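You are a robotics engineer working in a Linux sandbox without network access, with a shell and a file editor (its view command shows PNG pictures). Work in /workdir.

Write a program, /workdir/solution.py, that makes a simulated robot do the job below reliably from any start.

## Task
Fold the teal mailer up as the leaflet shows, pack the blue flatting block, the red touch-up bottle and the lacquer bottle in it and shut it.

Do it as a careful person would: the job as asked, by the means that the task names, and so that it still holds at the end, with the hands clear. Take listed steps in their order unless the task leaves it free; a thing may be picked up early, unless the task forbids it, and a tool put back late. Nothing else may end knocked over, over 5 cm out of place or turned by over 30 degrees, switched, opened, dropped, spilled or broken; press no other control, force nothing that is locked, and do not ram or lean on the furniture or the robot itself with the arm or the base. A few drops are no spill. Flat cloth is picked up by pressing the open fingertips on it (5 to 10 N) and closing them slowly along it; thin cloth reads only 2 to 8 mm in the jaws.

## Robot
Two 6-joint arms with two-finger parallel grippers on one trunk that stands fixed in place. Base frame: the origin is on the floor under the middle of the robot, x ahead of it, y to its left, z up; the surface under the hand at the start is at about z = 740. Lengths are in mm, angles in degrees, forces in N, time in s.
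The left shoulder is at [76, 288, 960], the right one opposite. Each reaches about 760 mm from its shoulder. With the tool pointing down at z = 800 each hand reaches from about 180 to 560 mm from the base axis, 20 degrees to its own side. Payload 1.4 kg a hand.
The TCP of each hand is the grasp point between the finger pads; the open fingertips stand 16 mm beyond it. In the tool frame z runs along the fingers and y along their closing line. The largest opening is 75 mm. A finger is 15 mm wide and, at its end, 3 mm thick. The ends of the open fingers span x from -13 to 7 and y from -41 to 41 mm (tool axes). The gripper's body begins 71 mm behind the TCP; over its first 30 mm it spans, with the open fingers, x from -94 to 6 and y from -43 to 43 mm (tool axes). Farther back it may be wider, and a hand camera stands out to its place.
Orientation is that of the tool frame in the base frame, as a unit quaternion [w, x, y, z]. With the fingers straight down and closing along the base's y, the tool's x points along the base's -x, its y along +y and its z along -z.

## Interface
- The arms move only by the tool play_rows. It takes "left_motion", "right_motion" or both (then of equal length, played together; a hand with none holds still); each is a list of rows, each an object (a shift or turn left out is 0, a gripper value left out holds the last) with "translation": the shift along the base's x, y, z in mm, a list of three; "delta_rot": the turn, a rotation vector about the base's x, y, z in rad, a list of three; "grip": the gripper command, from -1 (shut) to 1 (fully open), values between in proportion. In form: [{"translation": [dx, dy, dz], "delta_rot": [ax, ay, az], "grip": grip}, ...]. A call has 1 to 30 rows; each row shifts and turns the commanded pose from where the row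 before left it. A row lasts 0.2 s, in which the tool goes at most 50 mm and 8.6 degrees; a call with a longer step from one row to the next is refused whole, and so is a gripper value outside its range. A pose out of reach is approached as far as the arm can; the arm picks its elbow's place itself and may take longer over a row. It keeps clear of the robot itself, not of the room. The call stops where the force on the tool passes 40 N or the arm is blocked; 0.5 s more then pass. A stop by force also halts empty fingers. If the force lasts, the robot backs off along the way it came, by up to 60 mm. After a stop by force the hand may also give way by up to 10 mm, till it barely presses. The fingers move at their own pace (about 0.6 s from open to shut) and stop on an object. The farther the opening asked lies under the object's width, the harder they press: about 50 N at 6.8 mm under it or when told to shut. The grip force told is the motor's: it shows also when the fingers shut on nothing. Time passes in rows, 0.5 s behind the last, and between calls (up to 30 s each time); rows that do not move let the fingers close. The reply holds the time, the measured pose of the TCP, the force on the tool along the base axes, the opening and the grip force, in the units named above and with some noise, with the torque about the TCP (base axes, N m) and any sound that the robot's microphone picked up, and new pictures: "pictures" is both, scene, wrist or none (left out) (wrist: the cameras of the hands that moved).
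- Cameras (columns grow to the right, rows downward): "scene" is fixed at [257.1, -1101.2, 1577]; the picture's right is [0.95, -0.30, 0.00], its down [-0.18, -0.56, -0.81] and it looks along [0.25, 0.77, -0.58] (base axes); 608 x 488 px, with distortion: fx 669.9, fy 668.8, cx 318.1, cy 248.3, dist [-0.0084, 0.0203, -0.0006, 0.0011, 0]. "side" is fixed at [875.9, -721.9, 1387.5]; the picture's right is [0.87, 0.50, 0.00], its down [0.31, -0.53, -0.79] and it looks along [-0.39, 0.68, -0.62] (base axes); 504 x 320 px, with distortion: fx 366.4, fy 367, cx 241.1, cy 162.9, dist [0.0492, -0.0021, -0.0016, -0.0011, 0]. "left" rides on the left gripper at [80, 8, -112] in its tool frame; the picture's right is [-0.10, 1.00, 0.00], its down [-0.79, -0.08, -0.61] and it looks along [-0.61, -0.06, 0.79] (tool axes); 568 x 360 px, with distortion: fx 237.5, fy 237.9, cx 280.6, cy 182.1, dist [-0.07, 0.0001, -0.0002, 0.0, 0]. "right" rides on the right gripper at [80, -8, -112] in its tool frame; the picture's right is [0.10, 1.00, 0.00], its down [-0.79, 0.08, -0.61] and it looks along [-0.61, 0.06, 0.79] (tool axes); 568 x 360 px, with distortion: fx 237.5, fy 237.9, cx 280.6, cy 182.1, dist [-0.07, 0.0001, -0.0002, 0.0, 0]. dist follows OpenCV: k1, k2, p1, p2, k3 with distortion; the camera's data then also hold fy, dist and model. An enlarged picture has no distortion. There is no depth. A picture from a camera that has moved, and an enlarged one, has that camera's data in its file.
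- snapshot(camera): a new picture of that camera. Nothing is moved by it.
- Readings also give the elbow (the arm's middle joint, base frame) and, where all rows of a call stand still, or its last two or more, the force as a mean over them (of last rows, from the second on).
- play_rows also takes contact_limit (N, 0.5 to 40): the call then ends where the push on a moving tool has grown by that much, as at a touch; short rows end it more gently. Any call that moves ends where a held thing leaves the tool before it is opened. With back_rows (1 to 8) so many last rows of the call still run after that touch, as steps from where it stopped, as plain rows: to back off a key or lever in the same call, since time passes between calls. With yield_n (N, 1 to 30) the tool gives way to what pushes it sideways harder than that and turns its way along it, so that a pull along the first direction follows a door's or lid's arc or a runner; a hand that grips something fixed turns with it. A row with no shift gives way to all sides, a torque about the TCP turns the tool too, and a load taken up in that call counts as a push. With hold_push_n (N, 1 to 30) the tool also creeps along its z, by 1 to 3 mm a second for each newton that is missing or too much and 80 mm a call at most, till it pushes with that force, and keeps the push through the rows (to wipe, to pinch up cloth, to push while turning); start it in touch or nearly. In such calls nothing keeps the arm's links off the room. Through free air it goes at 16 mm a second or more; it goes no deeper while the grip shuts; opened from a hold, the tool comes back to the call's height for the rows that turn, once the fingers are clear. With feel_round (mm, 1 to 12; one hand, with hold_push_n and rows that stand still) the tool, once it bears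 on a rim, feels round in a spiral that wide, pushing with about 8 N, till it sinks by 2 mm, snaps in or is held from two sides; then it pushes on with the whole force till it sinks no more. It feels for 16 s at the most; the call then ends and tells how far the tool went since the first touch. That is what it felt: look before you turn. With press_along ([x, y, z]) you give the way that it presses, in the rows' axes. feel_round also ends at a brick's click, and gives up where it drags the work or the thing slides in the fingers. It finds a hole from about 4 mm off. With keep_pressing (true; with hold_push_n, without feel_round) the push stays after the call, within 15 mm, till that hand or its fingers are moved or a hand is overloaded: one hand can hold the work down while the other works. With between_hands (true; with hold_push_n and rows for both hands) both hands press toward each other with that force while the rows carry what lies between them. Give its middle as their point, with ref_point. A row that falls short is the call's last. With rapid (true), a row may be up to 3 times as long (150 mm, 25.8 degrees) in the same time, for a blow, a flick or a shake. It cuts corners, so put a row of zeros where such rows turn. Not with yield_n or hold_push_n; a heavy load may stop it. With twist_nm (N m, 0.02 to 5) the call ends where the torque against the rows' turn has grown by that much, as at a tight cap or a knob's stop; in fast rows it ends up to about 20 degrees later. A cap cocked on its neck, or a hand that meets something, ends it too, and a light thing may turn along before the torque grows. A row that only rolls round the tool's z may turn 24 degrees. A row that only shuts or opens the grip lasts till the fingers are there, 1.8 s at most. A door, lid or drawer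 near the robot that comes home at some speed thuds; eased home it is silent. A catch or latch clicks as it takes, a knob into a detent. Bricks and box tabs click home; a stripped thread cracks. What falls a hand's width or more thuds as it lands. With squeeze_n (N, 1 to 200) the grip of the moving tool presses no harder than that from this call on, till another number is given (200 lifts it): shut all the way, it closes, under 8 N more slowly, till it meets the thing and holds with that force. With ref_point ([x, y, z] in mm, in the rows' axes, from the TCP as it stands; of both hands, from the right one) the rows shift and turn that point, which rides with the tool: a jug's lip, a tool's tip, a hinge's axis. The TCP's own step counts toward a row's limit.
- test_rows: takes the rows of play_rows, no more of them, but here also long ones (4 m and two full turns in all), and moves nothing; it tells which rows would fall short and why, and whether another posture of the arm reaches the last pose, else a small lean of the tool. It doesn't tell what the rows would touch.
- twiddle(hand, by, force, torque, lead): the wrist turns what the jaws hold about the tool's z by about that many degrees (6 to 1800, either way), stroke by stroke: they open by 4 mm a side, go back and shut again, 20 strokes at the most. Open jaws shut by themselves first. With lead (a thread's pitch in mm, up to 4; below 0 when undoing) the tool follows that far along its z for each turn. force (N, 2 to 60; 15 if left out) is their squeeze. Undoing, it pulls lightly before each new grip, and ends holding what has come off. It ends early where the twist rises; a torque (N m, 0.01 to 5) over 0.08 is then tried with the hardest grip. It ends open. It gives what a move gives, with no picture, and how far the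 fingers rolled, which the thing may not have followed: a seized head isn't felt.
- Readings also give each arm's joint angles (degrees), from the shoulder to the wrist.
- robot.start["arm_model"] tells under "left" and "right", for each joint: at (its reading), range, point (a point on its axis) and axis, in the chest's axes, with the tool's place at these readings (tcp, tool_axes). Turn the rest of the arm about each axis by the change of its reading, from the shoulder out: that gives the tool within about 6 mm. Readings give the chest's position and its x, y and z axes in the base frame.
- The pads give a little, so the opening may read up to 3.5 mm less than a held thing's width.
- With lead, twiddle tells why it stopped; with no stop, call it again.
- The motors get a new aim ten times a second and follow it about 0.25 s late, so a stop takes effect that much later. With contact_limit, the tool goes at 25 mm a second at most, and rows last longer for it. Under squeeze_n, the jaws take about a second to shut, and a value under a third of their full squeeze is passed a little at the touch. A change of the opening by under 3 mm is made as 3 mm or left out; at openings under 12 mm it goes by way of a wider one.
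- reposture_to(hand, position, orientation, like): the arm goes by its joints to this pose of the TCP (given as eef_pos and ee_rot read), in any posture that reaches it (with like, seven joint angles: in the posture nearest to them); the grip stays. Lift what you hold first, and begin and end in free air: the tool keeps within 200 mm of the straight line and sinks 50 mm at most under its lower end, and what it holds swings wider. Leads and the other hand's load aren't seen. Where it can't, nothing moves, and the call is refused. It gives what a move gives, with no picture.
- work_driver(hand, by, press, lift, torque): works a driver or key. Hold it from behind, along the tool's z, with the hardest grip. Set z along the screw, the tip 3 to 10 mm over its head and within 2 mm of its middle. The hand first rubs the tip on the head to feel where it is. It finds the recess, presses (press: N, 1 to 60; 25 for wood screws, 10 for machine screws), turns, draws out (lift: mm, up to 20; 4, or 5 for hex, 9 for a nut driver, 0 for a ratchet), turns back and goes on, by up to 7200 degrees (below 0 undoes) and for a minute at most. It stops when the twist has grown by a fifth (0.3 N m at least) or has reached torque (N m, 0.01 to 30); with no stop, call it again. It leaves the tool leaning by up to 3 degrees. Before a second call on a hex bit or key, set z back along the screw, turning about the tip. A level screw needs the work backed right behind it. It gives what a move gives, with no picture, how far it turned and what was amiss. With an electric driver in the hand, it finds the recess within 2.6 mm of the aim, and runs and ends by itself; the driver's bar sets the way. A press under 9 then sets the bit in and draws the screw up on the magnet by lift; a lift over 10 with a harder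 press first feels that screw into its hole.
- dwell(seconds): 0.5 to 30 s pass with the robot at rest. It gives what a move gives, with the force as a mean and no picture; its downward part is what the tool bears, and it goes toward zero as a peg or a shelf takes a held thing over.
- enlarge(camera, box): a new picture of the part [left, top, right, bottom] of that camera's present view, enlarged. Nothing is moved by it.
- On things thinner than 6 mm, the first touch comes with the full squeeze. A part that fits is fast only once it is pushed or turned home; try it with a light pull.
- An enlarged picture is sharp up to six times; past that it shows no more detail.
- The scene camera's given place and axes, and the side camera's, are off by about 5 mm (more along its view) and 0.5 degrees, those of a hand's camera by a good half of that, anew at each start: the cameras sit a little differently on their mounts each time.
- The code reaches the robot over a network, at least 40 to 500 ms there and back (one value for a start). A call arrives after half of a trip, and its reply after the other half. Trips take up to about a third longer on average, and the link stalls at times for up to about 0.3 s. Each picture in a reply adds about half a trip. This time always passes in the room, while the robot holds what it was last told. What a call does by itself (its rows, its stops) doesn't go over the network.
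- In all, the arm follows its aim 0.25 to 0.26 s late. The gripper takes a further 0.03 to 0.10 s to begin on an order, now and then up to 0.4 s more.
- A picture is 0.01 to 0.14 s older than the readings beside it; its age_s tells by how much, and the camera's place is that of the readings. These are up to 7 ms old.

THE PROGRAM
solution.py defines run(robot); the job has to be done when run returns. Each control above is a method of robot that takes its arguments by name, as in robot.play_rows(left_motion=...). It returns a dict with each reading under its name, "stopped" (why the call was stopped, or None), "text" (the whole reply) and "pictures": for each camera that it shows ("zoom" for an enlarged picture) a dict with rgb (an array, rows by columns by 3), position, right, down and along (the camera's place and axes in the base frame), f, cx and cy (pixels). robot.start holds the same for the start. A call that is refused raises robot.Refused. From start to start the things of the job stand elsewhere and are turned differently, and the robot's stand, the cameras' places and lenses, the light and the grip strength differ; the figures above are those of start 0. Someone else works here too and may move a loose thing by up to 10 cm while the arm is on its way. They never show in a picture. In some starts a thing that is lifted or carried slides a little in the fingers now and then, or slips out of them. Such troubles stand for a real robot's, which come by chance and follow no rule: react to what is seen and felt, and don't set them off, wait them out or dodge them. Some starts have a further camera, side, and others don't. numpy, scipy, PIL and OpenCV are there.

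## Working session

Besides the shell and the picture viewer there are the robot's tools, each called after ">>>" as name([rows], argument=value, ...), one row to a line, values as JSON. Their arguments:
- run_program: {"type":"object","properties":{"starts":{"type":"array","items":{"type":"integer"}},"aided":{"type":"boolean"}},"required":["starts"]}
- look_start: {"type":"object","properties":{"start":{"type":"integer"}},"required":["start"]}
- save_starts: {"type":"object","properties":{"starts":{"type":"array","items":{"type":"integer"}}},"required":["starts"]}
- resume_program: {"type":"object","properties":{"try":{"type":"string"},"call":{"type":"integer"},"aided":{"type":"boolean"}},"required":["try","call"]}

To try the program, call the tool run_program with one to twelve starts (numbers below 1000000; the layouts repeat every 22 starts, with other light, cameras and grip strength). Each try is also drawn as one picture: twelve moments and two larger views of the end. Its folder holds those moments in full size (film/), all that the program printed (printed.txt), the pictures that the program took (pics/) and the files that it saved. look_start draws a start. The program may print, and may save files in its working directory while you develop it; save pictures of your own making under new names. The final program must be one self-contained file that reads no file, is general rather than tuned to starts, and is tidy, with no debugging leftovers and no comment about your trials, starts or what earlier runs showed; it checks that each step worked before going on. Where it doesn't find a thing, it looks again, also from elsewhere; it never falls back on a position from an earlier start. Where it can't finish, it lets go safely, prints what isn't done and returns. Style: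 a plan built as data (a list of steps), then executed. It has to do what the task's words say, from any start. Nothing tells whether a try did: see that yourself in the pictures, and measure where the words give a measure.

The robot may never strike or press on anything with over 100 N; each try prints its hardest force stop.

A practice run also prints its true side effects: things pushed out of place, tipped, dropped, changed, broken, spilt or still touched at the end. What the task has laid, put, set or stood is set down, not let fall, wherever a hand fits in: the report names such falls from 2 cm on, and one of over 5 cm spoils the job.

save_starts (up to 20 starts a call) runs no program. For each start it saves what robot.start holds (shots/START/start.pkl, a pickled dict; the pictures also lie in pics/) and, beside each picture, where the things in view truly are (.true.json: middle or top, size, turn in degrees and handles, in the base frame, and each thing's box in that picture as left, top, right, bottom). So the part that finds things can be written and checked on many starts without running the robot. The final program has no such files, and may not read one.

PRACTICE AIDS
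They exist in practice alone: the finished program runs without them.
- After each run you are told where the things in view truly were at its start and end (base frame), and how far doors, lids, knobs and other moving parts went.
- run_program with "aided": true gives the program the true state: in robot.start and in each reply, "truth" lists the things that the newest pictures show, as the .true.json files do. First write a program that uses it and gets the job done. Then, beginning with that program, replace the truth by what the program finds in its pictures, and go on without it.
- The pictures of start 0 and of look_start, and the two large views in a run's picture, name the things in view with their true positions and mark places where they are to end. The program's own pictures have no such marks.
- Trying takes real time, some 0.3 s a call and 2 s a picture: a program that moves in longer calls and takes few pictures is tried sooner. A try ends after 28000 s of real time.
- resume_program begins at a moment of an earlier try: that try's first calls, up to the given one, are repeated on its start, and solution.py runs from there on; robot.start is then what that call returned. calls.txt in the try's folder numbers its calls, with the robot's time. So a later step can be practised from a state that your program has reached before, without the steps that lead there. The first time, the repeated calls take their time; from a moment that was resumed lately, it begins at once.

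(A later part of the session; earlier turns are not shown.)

>>> run_program(starts=[102,103,104,105,106,107,108,109,110,111,112,114], aided=false)

```text
start 102: the program ran to its end; ended at 1278 s after 629 calls; force stops 0; side effects: none; picture: runs/103_start102/film.png
truly, at the start (base frame, mm): teal mailer middle [458.0, 71.0, 741.0], turned -79.0 degrees; blue flatting block middle [619.0, -130.0, 750.0], turned 114.0 degrees; teal mailer inside top [462.0, 71.0, 743.0], turned -79.0 degrees; red touch-up bottle middle [536.0, 385.0, 760.0], turned 117.0 degrees; lacquer bottle middle [636.0, 336.0, 760.0], turned 73.0 degrees; teal mailer right front ear middle [399.0, -46.0, 741.0], turned to -0.0 degrees (shut 90.0, open 0.0); teal mailer front wall middle [378.0, 55.0, 741.0], turned to 0.0 degrees (shut 90.0, open 0.0); teal mailer right outer wall middle [480.0, -46.0, 741.0], turned to -0.0 degrees (shut 90.0, open 0.0); teal mailer right wall top middle [487.0, -81.0, 741.0], turned to -0.0 degrees (shut 90.0, open 0.0); teal mailer left front ear middle [360.0, 158.0, 741.0], turned to -0.0 degrees (shut 90.0, open 0.0); teal mailer right inner wall middle [493.0, -115.0, 741.0], turned to -0.0 degrees (shut 90.0, open 0.0); teal mailer left inner wall middle [422.0, 257.0, 741.0], turned to -0.0 degrees (shut 90.0, open 0.0); teal mailer left wall top middle [429.0, 222.0, 741.0], turned to -0.0 degrees (shut 90.0, open 0.0); teal mailer left outer wall middle [435.0, 187.0, 741.0], turned to -0.0 degrees (shut 90.0, open 0.0); teal mailer right back ear middle [556.0, -16.0, 741.0], turned to 0.0 degrees (shut 90.0, open 0.0); teal mailer back wall middle [538.0, 86.0, 741.0], turned to -0.0 degrees (shut 90.0, open 0.0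)
truly, at the end (base frame, mm): teal mailer middle [416.0, -22.0, 741.0], turned -90.0 degrees; teal mailer inside top [420.0, -22.0, 743.0], turned -90.0 degrees; red touch-up bottle middle [435.0, 14.0, 763.0], turned 107.0 degrees; lacquer bottle middle [403.0, 4.0, 763.0], turned 69.0 degrees; teal mailer right wall top middle [416.0, -104.0, 806.0], turned to 93.3 degrees (shut 90.0, open 0.0); teal mailer right front ear middle [388.0, -104.0, 773.0], turned to 89.4 degrees (shut 90.0, open 0.0); teal mailer right outer wall middle [416.0, -108.0, 774.0], turned to 89.6 degrees (shut 90.0, open 0.0); teal mailer right inner wall middle [416.0, -100.0, 774.0], turned to 86.1 degrees (shut 90.0, open 0.0); teal mailer right lid wing middle [418.0, -95.0, 781.0], turned to 93.5 degrees (shut 90.0, open 0.0); teal mailer left wall top middle [416.0, 61.0, 806.0], turned to 90.6 degrees (shut 90.0, open 0.0); teal mailer left front ear middle [388.0, 61.0, 773.0], turned to 89.4 degrees (shut 90.0, open 0.0); teal mailer left outer wall middle [416.0, 64.0, 774.0], turned to 89.6 degrees (shut 90.0, open 0.0); teal mailer lid middle [416.0, -22.0, 804.0], turned to 91.5 degrees (shut 90.0, open 0.0); teal mailer front wall middle [367.0, -21.0, 774.0], turned to 89.2 degrees (shut 90.0, open 0.0); teal mailer tuck flap middle [370.0, -21.0, 773.0], turned to 88.1 degrees (shut 90.0, open 0.0); teal mailer left inner wall middle [416.0, 57.0, 775.0], turned to 88.8 degrees (shut 90.0, open 0.0)
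truly, parts that move: teal mailer right front ear turns from 90 (shut) to 0 (open) degrees: -0 at the start, -10.7 to 152.1 on the way, 89.4 at the end; teal mailer front wall turns from 90 (shut) to 0 (open) degrees: 0 at the start, -14.4 to 140.1 on the way, 89.2 at the end; teal mailer right outer wall turns from 90 (shut) to 0 (open) degrees: -0 at the start, -1.2 to 90.4 on the way, 89.6 at the end; teal mailer right wall top turns from 90 (shut) to 0 (open) degrees: -0 at the start, -0.5 to 94.2 on the way, 93.3 at the end; teal mailer left front ear turns from 90 (shut) to 0 (open) degrees: -0 at the start, -10.7 to 150.6 on the way, 89.4 at the end; teal mailer right inner wall turns from 90 (shut) to 0 (open) degrees: -0 at the start, -0.2 to 111.9 on the way, 86.1 at the end; teal mailer left inner wall turns from 90 (shut) to 0 (open) degrees: -0 at the start, -0 to 110.9 on the way, 88.8 at the end; teal mailer left wall top turns from 90 (shut) to 0 (open) degrees: -0 at the start, -0.4 to 97.9 on the way, 90.6 at the end
The mailer is folded, packed and shut.

start 103: the program ran to its end; ended at 1188 s after 662 calls; force stops 0; side effects: none; picture: runs/103_start103/film.png
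truly, at the start (base frame, mm): teal mailer middle [504.0, -32.0, 741.0], turned 166.0 degrees; blue flatting block middle [511.0, -377.0, 750.0], turned -77.0 degrees; teal mailer inside top [503.0, -36.0, 743.0], turned 166.0 degrees; red touch-up bottle middle [560.0, 169.0, 760.0], turned -161.0 degrees; lacquer bottle middle [433.0, 256.0, 760.0], turned 150.0 degrees; teal mailer right inner wall middle [320.0, 14.0, 741.0], turned to -0.0 degrees (shut 90.0, open 0.0); teal mailer right front ear middle [422.0, 71.0, 741.0], turned to -0.0 degrees (shut 90.0, open 0.0); teal mailer right wall top middle [354.0, 5.0, 741.0], turned to -0.0 degrees (shut 90.0, open 0.0); teal mailer right outer wall middle [389.0, -3.0, 741.0], turned to -0.0 degrees (shut 90.0, open 0.0); teal mailer right lid wing middle [370.0, -164.0, 741.0], turned to 0.0 degrees (shut 90.0, open 0.0); teal mailer right back ear middle [384.0, -85.0, 741.0], turned to 0.0 degrees (shut 90.0, open 0.0); teal mailer front wall middle [523.0, 47.0, 741.0], turned to 0.0 degrees (shut 90.0, open 0.0); teal mailer lid middle [465.0, -188.0, 741.0], turned to -0.0 degrees (shut 90.0, open 0.0); teal mailer back wall middle [484.0, -111.0, 741.0], turned to -0.0 degrees (shut 90.0, open 0.0); teal mailer tuck flap middle [447.0, -262.0, 741.0], turned to -0.0 degrees (shut 90.0, open 0.0); teal mailer left lid wing middle [561.0, -211.0, 741.0], turned to 0.0 degrees (shut 90.0, open 0.0)
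truly, at the end (base frame, mm): teal mailer middle [390.0, -15.0, 741.0], turned -95.0 degrees; blue flatting block middle [387.0, -46.0, 753.0], turned -6.0 degrees; teal mailer inside top [394.0, -15.0, 743.0], turned -95.0 degrees; red touch-up bottle middle [411.0, 17.0, 763.0], turned -171.0 degrees; teal mailer right wall top middle [383.0, -97.0, 806.0], turned to 92.8 degrees (shut 90.0, open 0.0); teal mailer left wall top middle [397.0, 67.0, 806.0], turned to 92.1 degrees (shut 90.0, open 0.0); teal mailer right front ear middle [355.0, -95.0, 773.0], turned to 89.4 degrees (shut 90.0, open 0.0); teal mailer right outer wall middle [383.0, -101.0, 774.0], turned to 89.6 degrees (shut 90.0, open 0.0); teal mailer left front ear middle [369.0, 70.0, 773.0], turned to 89.4 degrees (shut 90.0, open 0.0); teal mailer right inner wall middle [383.0, -94.0, 775.0], turned to 86.6 degrees (shut 90.0, open 0.0); teal mailer right lid wing middle [385.0, -89.0, 781.0], turned to 90.6 degrees (shut 90.0, open 0.0); teal mailer left outer wall middle [397.0, 71.0, 774.0], turned to 89.6 degrees (shut 90.0, open 0.0); teal mailer right back ear middle [410.0, -100.0, 772.0], turned to 89.4 degrees (shut 90.0, open 0.0); teal mailer left inner wall middle [396.0, 64.0, 775.0], turned to 87.3 degrees (shut 90.0, open 0.0); teal mailer left lid wing middle [398.0, 58.0, 781.0], turned to 93.7 degrees (shut 90.0, open 0.0); teal mailer left back ear middle [423.0, 65.0, 772.0], turned to 89.4 degrees (shut 90.0, open 0.0)
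truly, parts that move: teal mailer right inner wall turns from 90 (shut) to 0 (open) degrees: -0 at the start, -0 to 111.4 on the way, 86.6 at the end; teal mailer right front ear turns from 90 (shut) to 0 (open) degrees: -0 at the start, -8.3 to 150.4 on the way, 89.4 at the end; teal mailer right wall top turns from 90 (shut) to 0 (open) degrees: -0 at the start, -0.3 to 98.2 on the way, 92.8 at the end; teal mailer right outer wall turns from 90 (shut) to 0 (open) degrees: -0 at the start, -2 to 90.5 on the way, 89.6 at the end; teal mailer right lid wing turns from 90 (shut) to 0 (open) degrees: 0 at the start, 0 to 152.5 on the way, 90.6 at the end; teal mailer right back ear turns from 90 (shut) to 0 (open) degrees: 0 at the start, -23.4 to 165.7 on the way, 89.4 at the end; teal mailer front wall turns from 90 (shut) to 0 (open) degrees: 0 at the start, -12 to 139 on the way, 89.2 at the end; teal mailer lid turns from 90 (shut) to 0 (open) degrees: -0 at the start, -11.5 to 91.5 on the way, 91.1 at the end
The mailer is folded, packed and shut.

start 104: the program ran to its end; ended at 1248 s after 614 calls; force stops 1, the hardest at 40 N; side effects: none; picture: runs/103_start104/film.png
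truly, at the start (base frame, mm): teal mailer middle [428.0, 36.0, 741.0], turned -67.0 degrees; blue flatting block middle [381.0, -232.0, 750.0], turned 144.0 degrees; teal mailer inside top [431.0, 38.0, 743.0], turned -67.0 degrees; red touch-up bottle middle [603.0, 256.0, 760.0], turned -133.0 degrees; lacquer bottle middle [284.0, 166.0, 760.0], turned 124.0 degrees; teal mailer right front ear middle [394.0, -90.0, 741.0], turned to -0.0 degrees (shut 90.0, open 0.0); teal mailer front wall middle [353.0, 5.0, 741.0], turned to 0.0 degrees (shut 90.0, open 0.0); teal mailer left front ear middle [314.0, 101.0, 741.0], turned to -0.0 degrees (shut 90.0, open 0.0); teal mailer left wall top middle [368.0, 179.0, 741.0], turned to -0.0 degrees (shut 90.0, open 0.0); teal mailer left inner wall middle [354.0, 211.0, 741.0], turned to -0.0 degrees (shut 90.0, open 0.0); teal mailer left outer wall middle [382.0, 146.0, 741.0], turned to -0.0 degrees (shut 90.0, open 0.0); teal mailer right outer wall middle [473.0, -73.0, 741.0], turned to -0.0 degrees (shut 90.0, open 0.0); teal mailer right wall top middle [487.0, -106.0, 741.0], turned to -0.0 degrees (shut 90.0, open 0.0); teal mailer right inner wall middle [501.0, -138.0, 741.0], turned to -0.0 degrees (shut 90.0, open 0.0); teal mailer left back ear middle [461.0, 163.0, 741.0], turned to 0.0 degrees (shut 90.0, open 0.0); teal mailer right back ear middle [542.0, -29.0, 741.0], turned to 0.0 degrees (shut 90.0, open 0.0)
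truly, at the end (base frame, mm): teal mailer middle [388.0, -6.0, 741.0], turned -91.0 degrees; blue flatting block middle [389.0, -41.0, 753.0], turned -179.0 degrees; teal mailer inside top [392.0, -6.0, 743.0], turned -91.0 degrees; red touch-up bottle middle [407.0, 28.0, 763.0], turned -126.0 degrees; lacquer bottle middle [375.0, 18.0, 763.0], turned 145.0 degrees; teal mailer right wall top middle [387.0, -89.0, 806.0], turned to 90.5 degrees (shut 90.0, open 0.0); teal mailer left wall top middle [389.0, 77.0, 806.0], turned to 93.1 degrees (shut 90.0, open 0.0); teal mailer right front ear middle [359.0, -89.0, 773.0], turned to 89.4 degrees (shut 90.0, open 0.0); teal mailer right outer wall middle [387.0, -92.0, 774.0], turned to 89.6 degrees (shut 90.0, open 0.0); teal mailer right inner wall middle [387.0, -85.0, 775.0], turned to 88.9 degrees (shut 90.0, open 0.0); teal mailer right lid wing middle [389.0, -81.0, 781.0], turned to 89.3 degrees (shut 90.0, open 0.0); teal mailer left front ear middle [361.0, 77.0, 773.0], turned to 89.4 degrees (shut 90.0, open 0.0); teal mailer left outer wall middle [389.0, 80.0, 774.0], turned to 89.6 degrees (shut 90.0, open 0.0); teal mailer right back ear middle [414.0, -89.0, 772.0], turned to 89.4 degrees (shut 90.0, open 0.0); teal mailer left inner wall middle [389.0, 73.0, 774.0], turned to 86.2 degrees (shut 90.0, open 0.0); teal mailer left lid wing middle [391.0, 67.0, 781.0], turned to 92.1 degrees (shut 90.0, open 0.0)
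truly, parts that move: teal mailer right front ear turns from 90 (shut) to 0 (open) degrees: -0 at the start, -9.1 to 156.6 on the way, 89.4 at the end; teal mailer front wall turns from 90 (shut) to 0 (open) degrees: 0 at the start, -17.9 to 138.9 on the way, 89.2 at the end; teal mailer left front ear turns from 90 (shut) to 0 (open) degrees: -0 at the start, -9.1 to 155.7 on the way, 89.4 at the end; teal mailer left wall top turns from 90 (shut) to 0 (open) degrees: -0 at the start, -0.5 to 98.1 on the way, 93.1 at the end; teal mailer left inner wall turns from 90 (shut) to 0 (open) degrees: -0 at the start, -0.1 to 111.3 on the way, 86.2 at the end; teal mailer left outer wall turns from 90 (shut) to 0 (open) degrees: -0 at the start, -0.2 to 90.4 on the way, 89.6 at the end; teal mailer right outer wall turns from 90 (shut) to 0 (open) degrees: -0 at the start, -2.1 to 90.5 on the way, 89.6 at the end; teal mailer right wall top turns from 90 (shut) to 0 (open) degrees: -0 at the start, -0.1 to 98.4 on the way, 90.5 at the end
The mailer is folded, packed and shut.

start 105: the program ran to its end; ended at 1430 s after 734 calls; force stops 0; side effects: none; picture: runs/103_start105/film.png
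truly, at the start (base frame, mm): teal mailer middle [546.0, 104.0, 741.0], turned 108.0 degrees; blue flatting block middle [310.0, -202.0, 750.0], turned -135.0 degrees; teal mailer inside top [542.0, 102.0, 743.0], turned 108.0 degrees; red touch-up bottle middle [277.0, 453.0, 760.0], turned -65.0 degrees; lacquer bottle middle [477.0, 384.0, 760.0], turned -81.0 degrees; teal mailer tuck flap middle [320.0, 31.0, 741.0], turned to -0.0 degrees (shut 90.0, open 0.0); teal mailer right lid wing middle [363.0, 148.0, 741.0], turned to 0.0 degrees (shut 90.0, open 0.0); teal mailer lid middle [392.0, 54.0, 741.0], turned to -0.0 degrees (shut 90.0, open 0.0); teal mailer right back ear middle [438.0, 178.0, 741.0], turned to 0.0 degrees (shut 90.0, open 0.0); teal mailer right inner wall middle [488.0, 284.0, 741.0], turned to -0.0 degrees (shut 90.0, open 0.0); teal mailer left lid wing middle [423.0, -39.0, 741.0], turned to 0.0 degrees (shut 90.0, open 0.0); teal mailer right wall top middle [499.0, 251.0, 741.0], turned to -0.0 degrees (shut 90.0, open 0.0); teal mailer right outer wall middle [510.0, 216.0, 741.0], turned to -0.0 degrees (shut 90.0, open 0.0); teal mailer back wall middle [468.0, 79.0, 741.0], turned to -0.0 degrees (shut 90.0, open 0.0); teal mailer left back ear middle [502.0, -20.0, 741.0], turned to 0.0 degrees (shut 90.0, open 0.0); teal mailer right front ear middle [591.0, 227.0, 741.0], turned to -0.0 degrees (shut 90.0, open 0.0)
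truly, at the end (base frame, mm): teal mailer middle [383.0, 0.0, 741.0], turned -92.0 degrees; blue flatting block middle [378.0, -32.0, 753.0], turned 178.0 degrees; teal mailer inside top [387.0, -1.0, 743.0], turned -92.0 degrees; red touch-up bottle middle [405.0, 37.0, 763.0], turned -139.0 degrees; lacquer bottle middle [372.0, 26.0, 763.0], turned -94.0 degrees; teal mailer right wall top middle [380.0, -83.0, 806.0], turned to 93.0 degrees (shut 90.0, open 0.0); teal mailer left wall top middle [385.0, 82.0, 806.0], turned to 90.6 degrees (shut 90.0, open 0.0); teal mailer right front ear middle [352.0, -82.0, 773.0], turned to 89.4 degrees (shut 90.0, open 0.0); teal mailer right outer wall middle [380.0, -86.0, 774.0], turned to 89.6 degrees (shut 90.0, open 0.0); teal mailer left front ear middle [357.0, 83.0, 773.0], turned to 89.4 degrees (shut 90.0, open 0.0); teal mailer right inner wall middle [380.0, -79.0, 775.0], turned to 86.3 degrees (shut 90.0, open 0.0); teal mailer right lid wing middle [382.0, -74.0, 782.0], turned to 92.5 degrees (shut 90.0, open 0.0); teal mailer left outer wall middle [385.0, 86.0, 774.0], turned to 89.6 degrees (shut 90.0, open 0.0); teal mailer right back ear middle [407.0, -84.0, 772.0], turned to 89.4 degrees (shut 90.0, open 0.0); teal mailer left lid wing middle [386.0, 74.0, 782.0], turned to 89.1 degrees (shut 90.0, open 0.0); teal mailer left inner wall middle [385.0, 78.0, 775.0], turned to 88.7 degrees (shut 90.0, open 0.0)
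truly, parts that move: teal mailer tuck flap turns from 90 (shut) to 0 (open) degrees: -0 at the start, -0 to 132.6 on the way, 89.4 at the end; teal mailer right lid wing turns from 90 (shut) to 0 (open) degrees: 0 at the start, 0 to 156 on the way, 92.5 at the end; teal mailer lid turns from 90 (shut) to 0 (open) degrees: -0 at the start, -11.3 to 90.2 on the way, 90.2 at the end; teal mailer right back ear turns from 90 (shut) to 0 (open) degrees: 0 at the start, -22.6 to 154.6 on the way, 89.4 at the end; teal mailer right inner wall turns from 90 (shut) to 0 (open) degrees: -0 at the start, -0.1 to 111.3 on the way, 86.3 at the end; teal mailer left lid wing turns from 90 (shut) to 0 (open) degrees: 0 at the start, 0 to 149 on the way, 89.1 at the end; teal mailer right wall top turns from 90 (shut) to 0 (open) degrees: -0 at the start, -0.5 to 98.8 on the way, 93 at the end; teal mailer right outer wall turns from 90 (shut) to 0 (open) degrees: -0 at the start, -1.8 to 90.5 on the way, 89.6 at the end
Could not tuck the flap in: the lid stands at 47 degrees
Could not tuck the flap in: the right hand cannot get over the tuck flap
Could not tuck the flap in: the right hand missed the tuck flap
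Not done: tuck the flap in; press the lid shut

start 106: the program ran to its end; ended at 1169 s after 649 calls; force stops 0; side effects: none; picture: runs/103_start106/film.png
truly, at the start (base frame, mm): teal mailer middle [379.0, -161.0, 741.0], turned 139.0 degrees; blue flatting block middle [389.0, -446.0, 750.0], turned 158.0 degrees; teal mailer inside top [376.0, -164.0, 743.0], turned 139.0 degrees; red touch-up bottle middle [518.0, 69.0, 760.0], turned -77.0 degrees; lacquer bottle middle [452.0, 140.0, 760.0], turned 104.0 degrees; teal mailer lid middle [274.0, -283.0, 741.0], turned to -0.0 degrees (shut 90.0, open 0.0); teal mailer back wall middle [326.0, -223.0, 741.0], turned to -0.0 degrees (shut 90.0, open 0.0); teal mailer left lid wing middle [349.0, -347.0, 741.0], turned to 0.0 degrees (shut 90.0, open 0.0); teal mailer right lid wing middle [200.0, -219.0, 741.0], turned to 0.0 degrees (shut 90.0, open 0.0); teal mailer left back ear middle [406.0, -289.0, 741.0], turned to 0.0 degrees (shut 90.0, open 0.0); teal mailer tuck flap middle [224.0, -341.0, 741.0], turned to -0.0 degrees (shut 90.0, open 0.0); teal mailer right back ear middle [248.0, -154.0, 741.0], turned to 0.0 degrees (shut 90.0, open 0.0); teal mailer left outer wall middle [469.0, -238.0, 741.0], turned to -0.0 degrees (shut 90.0, open 0.0); teal mailer right outer wall middle [289.0, -84.0, 741.0], turned to -0.0 degrees (shut 90.0, open 0.0); teal mailer left wall top middle [496.0, -261.0, 741.0], turned to -0.0 degrees (shut 90.0, open 0.0); teal mailer right wall top middle [262.0, -60.0, 741.0], turned to -0.0 degrees (shut 90.0, open 0.0)
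truly, at the end (base frame, mm): teal mailer middle [381.0, -13.0, 741.0], turned -94.0 degrees; blue flatting block middle [376.0, -46.0, 753.0], turned 176.0 degrees; teal mailer inside top [385.0, -14.0, 743.0], turned -94.0 degrees; lacquer bottle middle [372.0, 14.0, 763.0], turned 120.0 degrees; teal mailer right wall top middle [376.0, -96.0, 806.0], turned to 93.3 degrees (shut 90.0, open 0.0); teal mailer right front ear middle [348.0, -94.0, 773.0], turned to 89.4 degrees (shut 90.0, open 0.0); teal mailer right outer wall middle [376.0, -99.0, 774.0], turned to 89.6 degrees (shut 90.0, open 0.0); teal mailer left wall top middle [386.0, 69.0, 806.0], turned to 91.7 degrees (shut 90.0, open 0.0); teal mailer right inner wall middle [376.0, -92.0, 774.0], turned to 86.1 degrees (shut 90.0, open 0.0); teal mailer right lid wing middle [378.0, -88.0, 781.0], turned to 90.2 degrees (shut 90.0, open 0.0); teal mailer right back ear middle [403.0, -97.0, 772.0], turned to 89.4 degrees (shut 90.0, open 0.0); teal mailer left front ear middle [358.0, 71.0, 773.0], turned to 89.4 degrees (shut 90.0, open 0.0); teal mailer left outer wall middle [386.0, 73.0, 774.0], turned to 89.6 degrees (shut 90.0, open 0.0); teal mailer left inner wall middle [386.0, 65.0, 775.0], turned to 87.6 degrees (shut 90.0, open 0.0); teal mailer left lid wing middle [388.0, 60.0, 781.0], turned to 93.3 degrees (shut 90.0, open 0.0); teal mailer left back ear middle [413.0, 67.0, 772.0], turned to 89.4 degrees (shut 90.0, open 0.0)
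truly, parts that move: teal mailer lid turns from 90 (shut) to 0 (open) degrees: -0 at the start, -11.3 to 91.5 on the way, 91.2 at the end; teal mailer back wall turns from 90 (shut) to 0 (open) degrees: -0 at the start, -0.2 to 144.1 on the way, 91.2 at the end; teal mailer left lid wing turns from 90 (shut) to 0 (open) degrees: 0 at the start, 0 to 156.5 on the way, 93.3 at the end; teal mailer right lid wing turns from 90 (shut) to 0 (open) degrees: 0 at the start, 0 to 151.4 on the way, 90.2 at the end; teal mailer left back ear turns from 90 (shut) to 0 (open) degrees: 0 at the start, -17.6 to 157.3 on the way, 89.4 at the end; teal mailer tuck flap turns from 90 (shut) to 0 (open) degrees: -0 at the start, -0 to 138 on the way, 88.4 at the end; teal mailer right back ear turns from 90 (shut) to 0 (open) degrees: 0 at the start, -17.6 to 161.3 on the way, 89.4 at the end; teal mailer left outer wall turns from 90 (shut) to 0 (open) degrees: -0 at the start, -0.2 to 90.4 on the way, 89.6 at the end
The mailer is folded, packed and shut.

start 107: the program ran to its end; ended at 1321 s after 623 calls; force stops 0; side effects: none; picture: runs/103_start107/film.png
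truly, at the start (base frame, mm): teal mailer middle [364.0, -44.0, 741.0], turned -94.0 degrees; blue flatting block middle [562.0, -224.0, 750.0], turned 14.0 degrees; teal mailer inside top [368.0, -44.0, 743.0], turned -94.0 degrees; red touch-up bottle middle [395.0, 326.0, 760.0], turned -77.0 degrees; lacquer bottle middle [241.0, 212.0, 760.0], turned 159.0 degrees; teal mailer right front ear middle [277.0, -141.0, 741.0], turned to -0.0 degrees (shut 90.0, open 0.0); teal mailer right outer wall middle [356.0, -162.0, 741.0], turned to -0.0 degrees (shut 90.0, open 0.0); teal mailer front wall middle [283.0, -38.0, 741.0], turned to 0.0 degrees (shut 90.0, open 0.0); teal mailer right wall top middle [353.0, -198.0, 741.0], turned to -0.0 degrees (shut 90.0, open 0.0); teal mailer right inner wall middle [351.0, -232.0, 741.0], turned to -0.0 degrees (shut 90.0, open 0.0); teal mailer right back ear middle [436.0, -153.0, 741.0], turned to 0.0 degrees (shut 90.0, open 0.0); teal mailer back wall middle [446.0, -49.0, 741.0], turned to -0.0 degrees (shut 90.0, open 0.0); teal mailer left inner wall middle [378.0, 145.0, 741.0], turned to -0.0 degrees (shut 90.0, open 0.0); teal mailer left front ear middle [292.0, 66.0, 741.0], turned to -0.0 degrees (shut 90.0, open 0.0); teal mailer left wall top middle [375.0, 110.0, 741.0], turned to -0.0 degrees (shut 90.0, open 0.0); teal mailer left outer wall middle [373.0, 75.0, 741.0], turned to -0.0 degrees (shut 90.0, open 0.0)
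truly, at the end (base frame, mm): teal mailer middle [384.0, -9.0, 741.0], turned -92.0 degrees; blue flatting block middle [382.0, -42.0, 753.0], turned -2.0 degrees; teal mailer inside top [388.0, -9.0, 743.0], turned -92.0 degrees; red touch-up bottle middle [407.0, 26.0, 763.0], turned -82.0 degrees; lacquer bottle middle [370.0, 17.0, 763.0], turned -137.0 degrees; teal mailer right wall top middle [382.0, -91.0, 807.0], turned to 89.2 degrees (shut 90.0, open 0.0); teal mailer right front ear middle [354.0, -91.0, 773.0], turned to 89.4 degrees (shut 90.0, open 0.0); teal mailer left wall top middle [387.0, 74.0, 806.0], turned to 93.0 degrees (shut 90.0, open 0.0); teal mailer right outer wall middle [382.0, -95.0, 774.0], turned to 89.6 degrees (shut 90.0, open 0.0); teal mailer right inner wall middle [382.0, -88.0, 775.0], turned to 90.1 degrees (shut 90.0, open 0.0); teal mailer right lid wing middle [384.0, -84.0, 781.0], turned to 89.1 degrees (shut 90.0, open 0.0); teal mailer left front ear middle [359.0, 75.0, 773.0], turned to 89.4 degrees (shut 90.0, open 0.0); teal mailer left outer wall middle [387.0, 77.0, 774.0], turned to 89.6 degrees (shut 90.0, open 0.0); teal mailer right back ear middle [409.0, -92.0, 772.0], turned to 89.4 degrees (shut 90.0, open 0.0); teal mailer left inner wall middle [387.0, 70.0, 775.0], turned to 86.4 degrees (shut 90.0, open 0.0); teal mailer left lid wing middle [388.0, 64.0, 781.0], turned to 94.2 degrees (shut 90.0, open 0.0)
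truly, parts that move: teal mailer right front ear turns from 90 (shut) to 0 (open) degrees: -0 at the start, -11.4 to 159.9 on the way, 89.4 at the end; teal mailer right outer wall turns from 90 (shut) to 0 (open) degrees: -0 at the start, -1.9 to 90.5 on the way, 89.6 at the end; teal mailer front wall turns from 90 (shut) to 0 (open) degrees: 0 at the start, -11.4 to 140.5 on the way, 89.2 at the end; teal mailer right wall top turns from 90 (shut) to 0 (open) degrees: -0 at the start, -0.9 to 97.8 on the way, 89.2 at the end; teal mailer right inner wall turns from 90 (shut) to 0 (open) degrees: -0 at the start, -0 to 111.9 on the way, 90.1 at the end; teal mailer right back ear turns from 90 (shut) to 0 (open) degrees: 0 at the start, -19.6 to 163.3 on the way, 89.4 at the end; teal mailer back wall turns from 90 (shut) to 0 (open) degrees: -0 at the start, -0.3 to 144.9 on the way, 91.2 at the end; teal mailer left inner wall turns from 90 (shut) to 0 (open) degrees: -0 at the start, -0.1 to 110.9 on the way, 86.4 at the end
The mailer is folded, packed and shut.

start 108: the program ran to its end; ended at 1149 s after 628 calls; force stops 0; side effects: none; picture: runs/103_start108/film.png
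truly, at the start (base frame, mm): teal mailer middle [490.0, -247.0, 741.0], turned -54.0 degrees; blue flatting block middle [302.0, -336.0, 750.0], turned 119.0 degrees; teal mailer inside top [493.0, -244.0, 743.0], turned -54.0 degrees; red touch-up bottle middle [409.0, 134.0, 760.0], turned -87.0 degrees; lacquer bottle middle [429.0, -5.0, 760.0], turned -73.0 degrees; teal mailer left front ear middle [364.0, -209.0, 741.0], turned to -0.0 degrees (shut 90.0, open 0.0); teal mailer front wall middle [424.0, -294.0, 741.0], turned to 0.0 degrees (shut 90.0, open 0.0); teal mailer left inner wall middle [380.0, -93.0, 741.0], turned to -0.0 degrees (shut 90.0, open 0.0); teal mailer left outer wall middle [421.0, -150.0, 741.0], turned to -0.0 degrees (shut 90.0, open 0.0); teal mailer right front ear middle [486.0, -378.0, 741.0], turned to -0.0 degrees (shut 90.0, open 0.0); teal mailer left wall top middle [400.0, -121.0, 741.0], turned to -0.0 degrees (shut 90.0, open 0.0); teal mailer right outer wall middle [559.0, -343.0, 741.0], turned to -0.0 degrees (shut 90.0, open 0.0); teal mailer left back ear middle [494.0, -116.0, 741.0], turned to 0.0 degrees (shut 90.0, open 0.0); teal mailer back wall middle [556.0, -199.0, 741.0], turned to -0.0 degrees (shut 90.0, open 0.0); teal mailer right wall top middle [580.0, -372.0, 741.0], turned to -0.0 degrees (shut 90.0, open 0.0); teal mailer right back ear middle [616.0, -284.0, 741.0], turned to 0.0 degrees (shut 90.0, open 0.0)
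truly, at the end (base frame, mm): teal mailer middle [393.0, -9.0, 741.0], turned -90.0 degrees; blue flatting block middle [397.0, -43.0, 753.0], turned -178.0 degrees; teal mailer inside top [397.0, -9.0, 743.0], turned -90.0 degrees; red touch-up bottle middle [411.0, 29.0, 763.0], turned -59.0 degrees; lacquer bottle middle [381.0, 20.0, 763.0], turned -35.0 degrees; teal mailer right wall top middle [393.0, -92.0, 806.0], turned to 91.3 degrees (shut 90.0, open 0.0); teal mailer right outer wall middle [393.0, -95.0, 774.0], turned to 89.6 degrees (shut 90.0, open 0.0); teal mailer right inner wall middle [393.0, -88.0, 775.0], turned to 88.1 degrees (shut 90.0, open 0.0); teal mailer left wall top middle [393.0, 74.0, 807.0], turned to 89.8 degrees (shut 90.0, open 0.0); teal mailer right lid wing middle [395.0, -83.0, 781.0], turned to 91.4 degrees (shut 90.0, open 0.0); teal mailer right back ear middle [420.0, -92.0, 772.0], turned to 89.4 degrees (shut 90.0, open 0.0); teal mailer left outer wall middle [393.0, 77.0, 774.0], turned to 89.6 degrees (shut 90.0, open 0.0); teal mailer left inner wall middle [393.0, 70.0, 775.0], turned to 89.6 degrees (shut 90.0, open 0.0); teal mailer left lid wing middle [395.0, 66.0, 781.0], turned to 89.1 degrees (shut 90.0, open 0.0); teal mailer left back ear middle [420.0, 74.0, 772.0], turned to 89.4 degrees (shut 90.0, open 0.0); teal mailer lid middle [393.0, -9.0, 804.0], turned to 91.5 degrees (shut 90.0, open 0.0)
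truly, parts that move: teal mailer left front ear turns from 90 (shut) to 0 (open) degrees: -0 at the start, -10.5 to 152.3 on the way, 89.4 at the end; teal mailer front wall turns from 90 (shut) to 0 (open) degrees: 0 at the start, -16.8 to 140 on the way, 89.2 at the end; teal mailer left inner wall turns from 90 (shut) to 0 (open) degrees: -0 at the start, -0 to 111.1 on the way, 89.6 at the end; teal mailer left outer wall turns from 90 (shut) to 0 (open) degrees: -0 at the start, -0.3 to 90.4 on the way, 89.6 at the end; teal mailer right front ear turns from 90 (shut) to 0 (open) degrees: -0 at the start, -10.5 to 153.5 on the way, 89.4 at the end; teal mailer left wall top turns from 90 (shut) to 0 (open) degrees: -0 at the start, -0.4 to 98.4 on the way, 89.8 at the end; teal mailer right outer wall turns from 90 (shut) to 0 (open) degrees: -0 at the start, -1.9 to 90.4 on the way, 89.6 at the end; teal mailer left back ear turns from 90 (shut) to 0 (open) degrees: 0 at the start, -14.8 to 153.1 on the way, 89.4 at the end
The mailer is folded, packed and shut.

start 109: the program ran to its end; ended at 1404 s after 698 calls; force stops 0; side effects: none; picture: runs/103_start109/film.png
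truly, at the start (base frame, mm): teal mailer middle [505.0, 110.0, 741.0], turned 121.0 degrees; blue flatting block middle [372.0, -231.0, 750.0], turned 23.0 degrees; teal mailer inside top [502.0, 108.0, 743.0], turned 121.0 degrees; red touch-up bottle middle [361.0, 356.0, 760.0], turned -7.0 degrees; lacquer bottle middle [527.0, 444.0, 760.0], turned 86.0 degrees; teal mailer tuck flap middle [302.0, -13.0, 741.0], turned to -0.0 degrees (shut 90.0, open 0.0); teal mailer lid middle [367.0, 26.0, 741.0], turned to -0.0 degrees (shut 90.0, open 0.0); teal mailer left lid wing middle [418.0, -58.0, 741.0], turned to 0.0 degrees (shut 90.0, open 0.0); teal mailer right lid wing middle [317.0, 110.0, 741.0], turned to 0.0 degrees (shut 90.0, open 0.0); teal mailer right inner wall middle [407.0, 272.0, 741.0], turned to -0.0 degrees (shut 90.0, open 0.0); teal mailer right back ear middle [383.0, 157.0, 741.0], turned to 0.0 degrees (shut 90.0, open 0.0); teal mailer right wall top middle [425.0, 242.0, 741.0], turned to -0.0 degrees (shut 90.0, open 0.0); teal mailer right outer wall middle [444.0, 211.0, 741.0], turned to -0.0 degrees (shut 90.0, open 0.0); teal mailer back wall middle [435.0, 67.0, 741.0], turned to -0.0 degrees (shut 90.0, open 0.0); teal mailer left back ear middle [490.0, -21.0, 741.0], turned to 0.0 degrees (shut 90.0, open 0.0); teal mailer right front ear middle [520.0, 240.0, 741.0], turned to -0.0 degrees (shut 90.0, open 0.0)
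truly, at the end (base frame, mm): teal mailer middle [401.0, -11.0, 741.0], turned -93.0 degrees; blue flatting block middle [399.0, -42.0, 753.0], turned -2.0 degrees; teal mailer inside top [405.0, -11.0, 743.0], turned -93.0 degrees; red touch-up bottle middle [420.0, 28.0, 763.0], turned -21.0 degrees; lacquer bottle middle [387.0, 20.0, 763.0], turned 66.0 degrees; teal mailer right wall top middle [397.0, -93.0, 806.0], turned to 92.8 degrees (shut 90.0, open 0.0); teal mailer right front ear middle [369.0, -92.0, 773.0], turned to 89.4 degrees (shut 90.0, open 0.0); teal mailer right outer wall middle [396.0, -97.0, 774.0], turned to 89.6 degrees (shut 90.0, open 0.0); teal mailer right inner wall middle [397.0, -90.0, 775.0], turned to 86.6 degrees (shut 90.0, open 0.0); teal mailer right lid wing middle [399.0, -84.0, 781.0], turned to 93.2 degrees (shut 90.0, open 0.0); teal mailer left wall top middle [406.0, 72.0, 807.0], turned to 89.8 degrees (shut 90.0, open 0.0); teal mailer right back ear middle [424.0, -95.0, 772.0], turned to 89.4 degrees (shut 90.0, open 0.0); teal mailer left front ear middle [378.0, 73.0, 773.0], turned to 89.4 degrees (shut 90.0, open 0.0); teal mailer left outer wall middle [406.0, 75.0, 774.0], turned to 89.6 degrees (shut 90.0, open 0.0); teal mailer left inner wall middle [405.0, 68.0, 775.0], turned to 89.6 degrees (shut 90.0, open 0.0); teal mailer left lid wing middle [407.0, 63.0, 781.0], turned to 91.3 degrees (shut 90.0, open 0.0)
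truly, parts that move: teal mailer tuck flap turns from 90 (shut) to 0 (open) degrees: -0 at the start, -0.1 to 128.9 on the way, 88.1 at the end; teal mailer lid turns from 90 (shut) to 0 (open) degrees: -0 at the start, -14 to 91.5 on the way, 91.5 at the end; teal mailer left lid wing turns from 90 (shut) to 0 (open) degrees: 0 at the start, 0 to 153.4 on the way, 91.3 at the end; teal mailer right lid wing turns from 90 (shut) to 0 (open) degrees: 0 at the start, 0 to 159.5 on the way, 93.2 at the end; teal mailer right inner wall turns from 90 (shut) to 0 (open) degrees: -0 at the start, -0 to 111.4 on the way, 86.6 at the end; teal mailer right back ear turns from 90 (shut) to 0 (open) degrees: 0 at the start, -13 to 167.6 on the way, 89.4 at the end; teal mailer right wall top turns from 90 (shut) to 0 (open) degrees: -0 at the start, -0.4 to 93.8 on the way, 92.8 at the end; teal mailer right outer wall turns from 90 (shut) to 0 (open) degrees: -0 at the start, -1.9 to 90.4 on the way, 89.6 at the end
The mailer is folded, packed and shut.

start 110: the program ran to its end; ended at 1242 s after 666 calls; force stops 0; side effects: none; picture: runs/103_start110/film.png
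truly, at the start (base frame, mm): teal mailer middle [500.0, -141.0, 741.0], turned -15.0 degrees; blue flatting block middle [496.0, -311.0, 750.0], turned -150.0 degrees; teal mailer inside top [501.0, -137.0, 743.0], turned -15.0 degrees; red touch-up bottle middle [708.0, 124.0, 760.0], turned 0.0 degrees; lacquer bottle middle [380.0, 35.0, 760.0], turned -9.0 degrees; teal mailer left front ear middle [379.0, -191.0, 741.0], turned to -0.0 degrees (shut 90.0, open 0.0); teal mailer left outer wall middle [386.0, -110.0, 741.0], turned to -0.0 degrees (shut 90.0, open 0.0); teal mailer front wall middle [479.0, -219.0, 741.0], turned to 0.0 degrees (shut 90.0, open 0.0); teal mailer left wall top middle [351.0, -101.0, 741.0], turned to -0.0 degrees (shut 90.0, open 0.0); teal mailer left inner wall middle [318.0, -92.0, 741.0], turned to -0.0 degrees (shut 90.0, open 0.0); teal mailer left back ear middle [421.0, -37.0, 741.0], turned to 0.0 degrees (shut 90.0, open 0.0); teal mailer left lid wing middle [447.0, 40.0, 741.0], turned to 0.0 degrees (shut 90.0, open 0.0); teal mailer back wall middle [522.0, -62.0, 741.0], turned to -0.0 degrees (shut 90.0, open 0.0); teal mailer right front ear middle [580.0, -245.0, 741.0], turned to -0.0 degrees (shut 90.0, open 0.0); teal mailer right outer wall middle [615.0, -172.0, 741.0], turned to -0.0 degrees (shut 90.0, open 0.0); teal mailer lid middle [542.0, 15.0, 741.0], turned to -0.0 degrees (shut 90.0, open 0.0)
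truly, at the end (base frame, mm): teal mailer middle [402.0, -9.0, 741.0], turned -92.0 degrees; blue flatting block middle [398.0, -42.0, 753.0], turned 178.0 degrees; red touch-up bottle middle [420.0, 26.0, 763.0], turned 13.0 degrees; lacquer bottle middle [388.0, 17.0, 763.0], turned 30.0 degrees; teal mailer right wall top middle [398.0, -92.0, 807.0], turned to 90.1 degrees (shut 90.0, open 0.0); teal mailer left wall top middle [405.0, 73.0, 806.0], turned to 91.5 degrees (shut 90.0, open 0.0); teal mailer right front ear middle [370.0, -91.0, 773.0], turned to 89.4 degrees (shut 90.0, open 0.0); teal mailer left front ear middle [377.0, 75.0, 773.0], turned to 89.4 degrees (shut 90.0, open 0.0); teal mailer right outer wall middle [398.0, -95.0, 774.0], turned to 89.6 degrees (shut 90.0, open 0.0); teal mailer left outer wall middle [406.0, 77.0, 774.0], turned to 89.6 degrees (shut 90.0, open 0.0); teal mailer right inner wall middle [398.0, -88.0, 775.0], turned to 89.3 degrees (shut 90.0, open 0.0); teal mailer right lid wing middle [401.0, -84.0, 781.0], turned to 90.0 degrees (shut 90.0, open 0.0); teal mailer left inner wall middle [405.0, 70.0, 775.0], turned to 87.9 degrees (shut 90.0, open 0.0); teal mailer left lid wing middle [407.0, 63.0, 781.0], turned to 94.7 degrees (shut 90.0, open 0.0); teal mailer right back ear middle [425.0, -93.0, 772.0], turned to 89.5 degrees (shut 90.0, open 0.0); teal mailer left back ear middle [432.0, 72.0, 772.0], turned to 89.4 degrees (shut 90.0, open 0.0)
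truly, parts that move: teal mailer left front ear turns from 90 (shut) to 0 (open) degrees: -0 at the start, -11.8 to 156.1 on the way, 89.4 at the end; teal mailer left outer wall turns from 90 (shut) to 0 (open) degrees: -0 at the start, -0.3 to 90.5 on the way, 89.6 at the end; teal mailer front wall turns from 90 (shut) to 0 (open) degrees: 0 at the start, -16.8 to 140.5 on the way, 89.2 at the end; teal mailer left wall top turns from 90 (shut) to 0 (open) degrees: -0 at the start, -0.5 to 98.2 on the way, 91.5 at the end; teal mailer left inner wall turns from 90 (shut) to 0 (open) degrees: -0 at the start, -0 to 111.4 on the way, 87.9 at the end; teal mailer left back ear turns from 90 (shut) to 0 (open) degrees: 0 at the start, -20.9 to 159.6 on the way, 89.4 at the end; teal mailer left lid wing turns from 90 (shut) to 0 (open) degrees: 0 at the start, 0 to 162.1 on the way, 94.7 at the end; teal mailer back wall turns from 90 (shut) to 0 (open) degrees: -0 at the start, -0.3 to 145.4 on the way, 91.2 at the end
The mailer is folded, packed and shut.

start 111: the program ran to its end; ended at 1361 s after 642 calls; force stops 0; side effects: none; picture: runs/103_start111/film.png
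truly, at the start (base frame, mm): teal mailer middle [477.0, 5.0, 741.0], turned -141.0 degrees; blue flatting block middle [521.0, -408.0, 750.0], turned 161.0 degrees; teal mailer inside top [480.0, 2.0, 743.0], turned -141.0 degrees; red touch-up bottle middle [383.0, 147.0, 760.0], turned 162.0 degrees; lacquer bottle middle [496.0, 266.0, 760.0], turned -123.0 degrees; teal mailer front wall middle [426.0, 68.0, 741.0], turned to 0.0 degrees (shut 90.0, open 0.0); teal mailer left front ear middle [507.0, 133.0, 741.0], turned to -0.0 degrees (shut 90.0, open 0.0); teal mailer right front ear middle [346.0, 1.0, 741.0], turned to -0.0 degrees (shut 90.0, open 0.0); teal mailer right inner wall middle [331.0, -115.0, 741.0], turned to -0.0 degrees (shut 90.0, open 0.0); teal mailer right wall top middle [358.0, -93.0, 741.0], turned to -0.0 degrees (shut 90.0, open 0.0); teal mailer right outer wall middle [386.0, -70.0, 741.0], turned to -0.0 degrees (shut 90.0, open 0.0); teal mailer left outer wall middle [569.0, 80.0, 741.0], turned to -0.0 degrees (shut 90.0, open 0.0); teal mailer right back ear middle [448.0, -123.0, 741.0], turned to 0.0 degrees (shut 90.0, open 0.0); teal mailer left wall top middle [597.0, 103.0, 741.0], turned to -0.0 degrees (shut 90.0, open 0.0); teal mailer left inner wall middle [624.0, 125.0, 741.0], turned to -0.0 degrees (shut 90.0, open 0.0); teal mailer right lid wing middle [504.0, -181.0, 741.0], turned to 0.0 degrees (shut 90.0, open 0.0)
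truly, at the end (base frame, mm): teal mailer middle [388.0, -4.0, 741.0], turned -91.0 degrees; blue flatting block middle [388.0, -37.0, 753.0], turned 179.0 degrees; teal mailer inside top [392.0, -4.0, 743.0], turned -91.0 degrees; lacquer bottle middle [375.0, 20.0, 763.0], turned -121.0 degrees; teal mailer right wall top middle [386.0, -87.0, 806.0], turned to 91.9 degrees (shut 90.0, open 0.0); teal mailer right front ear middle [358.0, -86.0, 773.0], turned to 89.4 degrees (shut 90.0, open 0.0); teal mailer left wall top middle [389.0, 78.0, 807.0], turned to 89.7 degrees (shut 90.0, open 0.0); teal mailer right outer wall middle [386.0, -90.0, 774.0], turned to 89.6 degrees (shut 90.0, open 0.0); teal mailer right inner wall middle [386.0, -83.0, 775.0], turned to 87.4 degrees (shut 90.0, open 0.0); teal mailer right lid wing middle [388.0, -78.0, 781.0], turned to 92.2 degrees (shut 90.0, open 0.0); teal mailer left front ear middle [361.0, 79.0, 773.0], turned to 89.4 degrees (shut 90.0, open 0.0); teal mailer right back ear middle [413.0, -87.0, 772.0], turned to 89.5 degrees (shut 90.0, open 0.0); teal mailer left outer wall middle [389.0, 82.0, 774.0], turned to 89.6 degrees (shut 90.0, open 0.0); teal mailer left inner wall middle [389.0, 75.0, 775.0], turned to 89.7 degrees (shut 90.0, open 0.0); teal mailer left lid wing middle [391.0, 70.0, 781.0], turned to 89.1 degrees (shut 90.0, open 0.0); teal mailer left back ear middle [416.0, 78.0, 772.0], turned to 89.4 degrees (shut 90.0, open 0.0)
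truly, parts that move: teal mailer front wall turns from 90 (shut) to 0 (open) degrees: 0 at the start, -14.8 to 138.6 on the way, 89.2 at the end; teal mailer left front ear turns from 90 (shut) to 0 (open) degrees: -0 at the start, -7.5 to 151.7 on the way, 89.4 at the end; teal mailer right front ear turns from 90 (shut) to 0 (open) degrees: -0 at the start, -7.5 to 155.5 on the way, 89.4 at the end; teal mailer right inner wall turns from 90 (shut) to 0 (open) degrees: -0 at the start, -0 to 112.1 on the way, 87.4 at the end; teal mailer right wall top turns from 90 (shut) to 0 (open) degrees: -0 at the start, -1.2 to 95.1 on the way, 91.9 at the end; teal mailer right outer wall turns from 90 (shut) to 0 (open) degrees: -0 at the start, -2.7 to 90.5 on the way, 89.6 at the end; teal mailer left outer wall turns from 90 (shut) to 0 (open) degrees: -0 at the start, -0.1 to 90.4 on the way, 89.6 at the end; teal mailer right back ear turns from 90 (shut) to 0 (open) degrees: 0 at the start, -14.5 to 164.3 on the way, 89.5 at the end
The mailer is folded, packed and shut.

start 112: the program ran to its end; ended at 1205 s after 657 calls; force stops 0; side effects: none; picture: runs/103_start112/film.png
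truly, at the start (base frame, mm): teal mailer middle [503.0, -72.0, 741.0], turned -144.0 degrees; blue flatting block middle [398.0, -443.0, 750.0], turned -26.0 degrees; teal mailer inside top [505.0, -75.0, 743.0], turned -144.0 degrees; red touch-up bottle middle [426.0, 88.0, 760.0], turned -51.0 degrees; lacquer bottle middle [363.0, 53.0, 760.0], turned 44.0 degrees; teal mailer right inner wall middle [349.0, -182.0, 741.0], turned to -0.0 degrees (shut 90.0, open 0.0); teal mailer right wall top middle [377.0, -162.0, 741.0], turned to -0.0 degrees (shut 90.0, open 0.0); teal mailer right outer wall middle [406.0, -141.0, 741.0], turned to -0.0 degrees (shut 90.0, open 0.0); teal mailer right back ear middle [465.0, -197.0, 741.0], turned to 0.0 degrees (shut 90.0, open 0.0); teal mailer right lid wing middle [517.0, -260.0, 741.0], turned to 0.0 degrees (shut 90.0, open 0.0); teal mailer right front ear middle [372.0, -67.0, 741.0], turned to -0.0 degrees (shut 90.0, open 0.0); teal mailer back wall middle [550.0, -138.0, 741.0], turned to -0.0 degrees (shut 90.0, open 0.0); teal mailer lid middle [597.0, -203.0, 741.0], turned to -0.0 degrees (shut 90.0, open 0.0); teal mailer front wall middle [456.0, -6.0, 741.0], turned to 0.0 degrees (shut 90.0, open 0.0); teal mailer tuck flap middle [641.0, -265.0, 741.0], turned to -0.0 degrees (shut 90.0, open 0.0); teal mailer left back ear middle [634.0, -76.0, 741.0], turned to 0.0 degrees (shut 90.0, open 0.0)
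truly, at the end (base frame, mm): teal mailer middle [391.0, -5.0, 741.0], turned -93.0 degrees; blue flatting block middle [393.0, -37.0, 753.0], turned -3.0 degrees; teal mailer inside top [395.0, -5.0, 743.0], turned -93.0 degrees; red touch-up bottle middle [415.0, 30.0, 763.0], turned -23.0 degrees; lacquer bottle middle [380.0, 22.0, 763.0], turned 80.0 degrees; teal mailer right wall top middle [386.0, -87.0, 807.0], turned to 90.3 degrees (shut 90.0, open 0.0); teal mailer left wall top middle [396.0, 78.0, 806.0], turned to 91.0 degrees (shut 90.0, open 0.0); teal mailer right front ear middle [359.0, -86.0, 773.0], turned to 89.4 degrees (shut 90.0, open 0.0); teal mailer left front ear middle [368.0, 79.0, 773.0], turned to 89.4 degrees (shut 90.0, open 0.0); teal mailer right outer wall middle [386.0, -91.0, 774.0], turned to 89.6 degrees (shut 90.0, open 0.0); teal mailer left outer wall middle [396.0, 81.0, 774.0], turned to 89.6 degrees (shut 90.0, open 0.0); teal mailer right inner wall middle [387.0, -84.0, 775.0], turned to 89.1 degrees (shut 90.0, open 0.0); teal mailer right lid wing middle [389.0, -80.0, 781.0], turned to 89.1 degrees (shut 90.0, open 0.0); teal mailer left inner wall middle [396.0, 74.0, 775.0], turned to 88.3 degrees (shut 90.0, open 0.0); teal mailer left lid wing middle [397.0, 68.0, 781.0], turned to 93.6 degrees (shut 90.0, open 0.0); teal mailer right back ear middle [413.0, -89.0, 772.0], turned to 89.5 degrees (shut 90.0, open 0.0)
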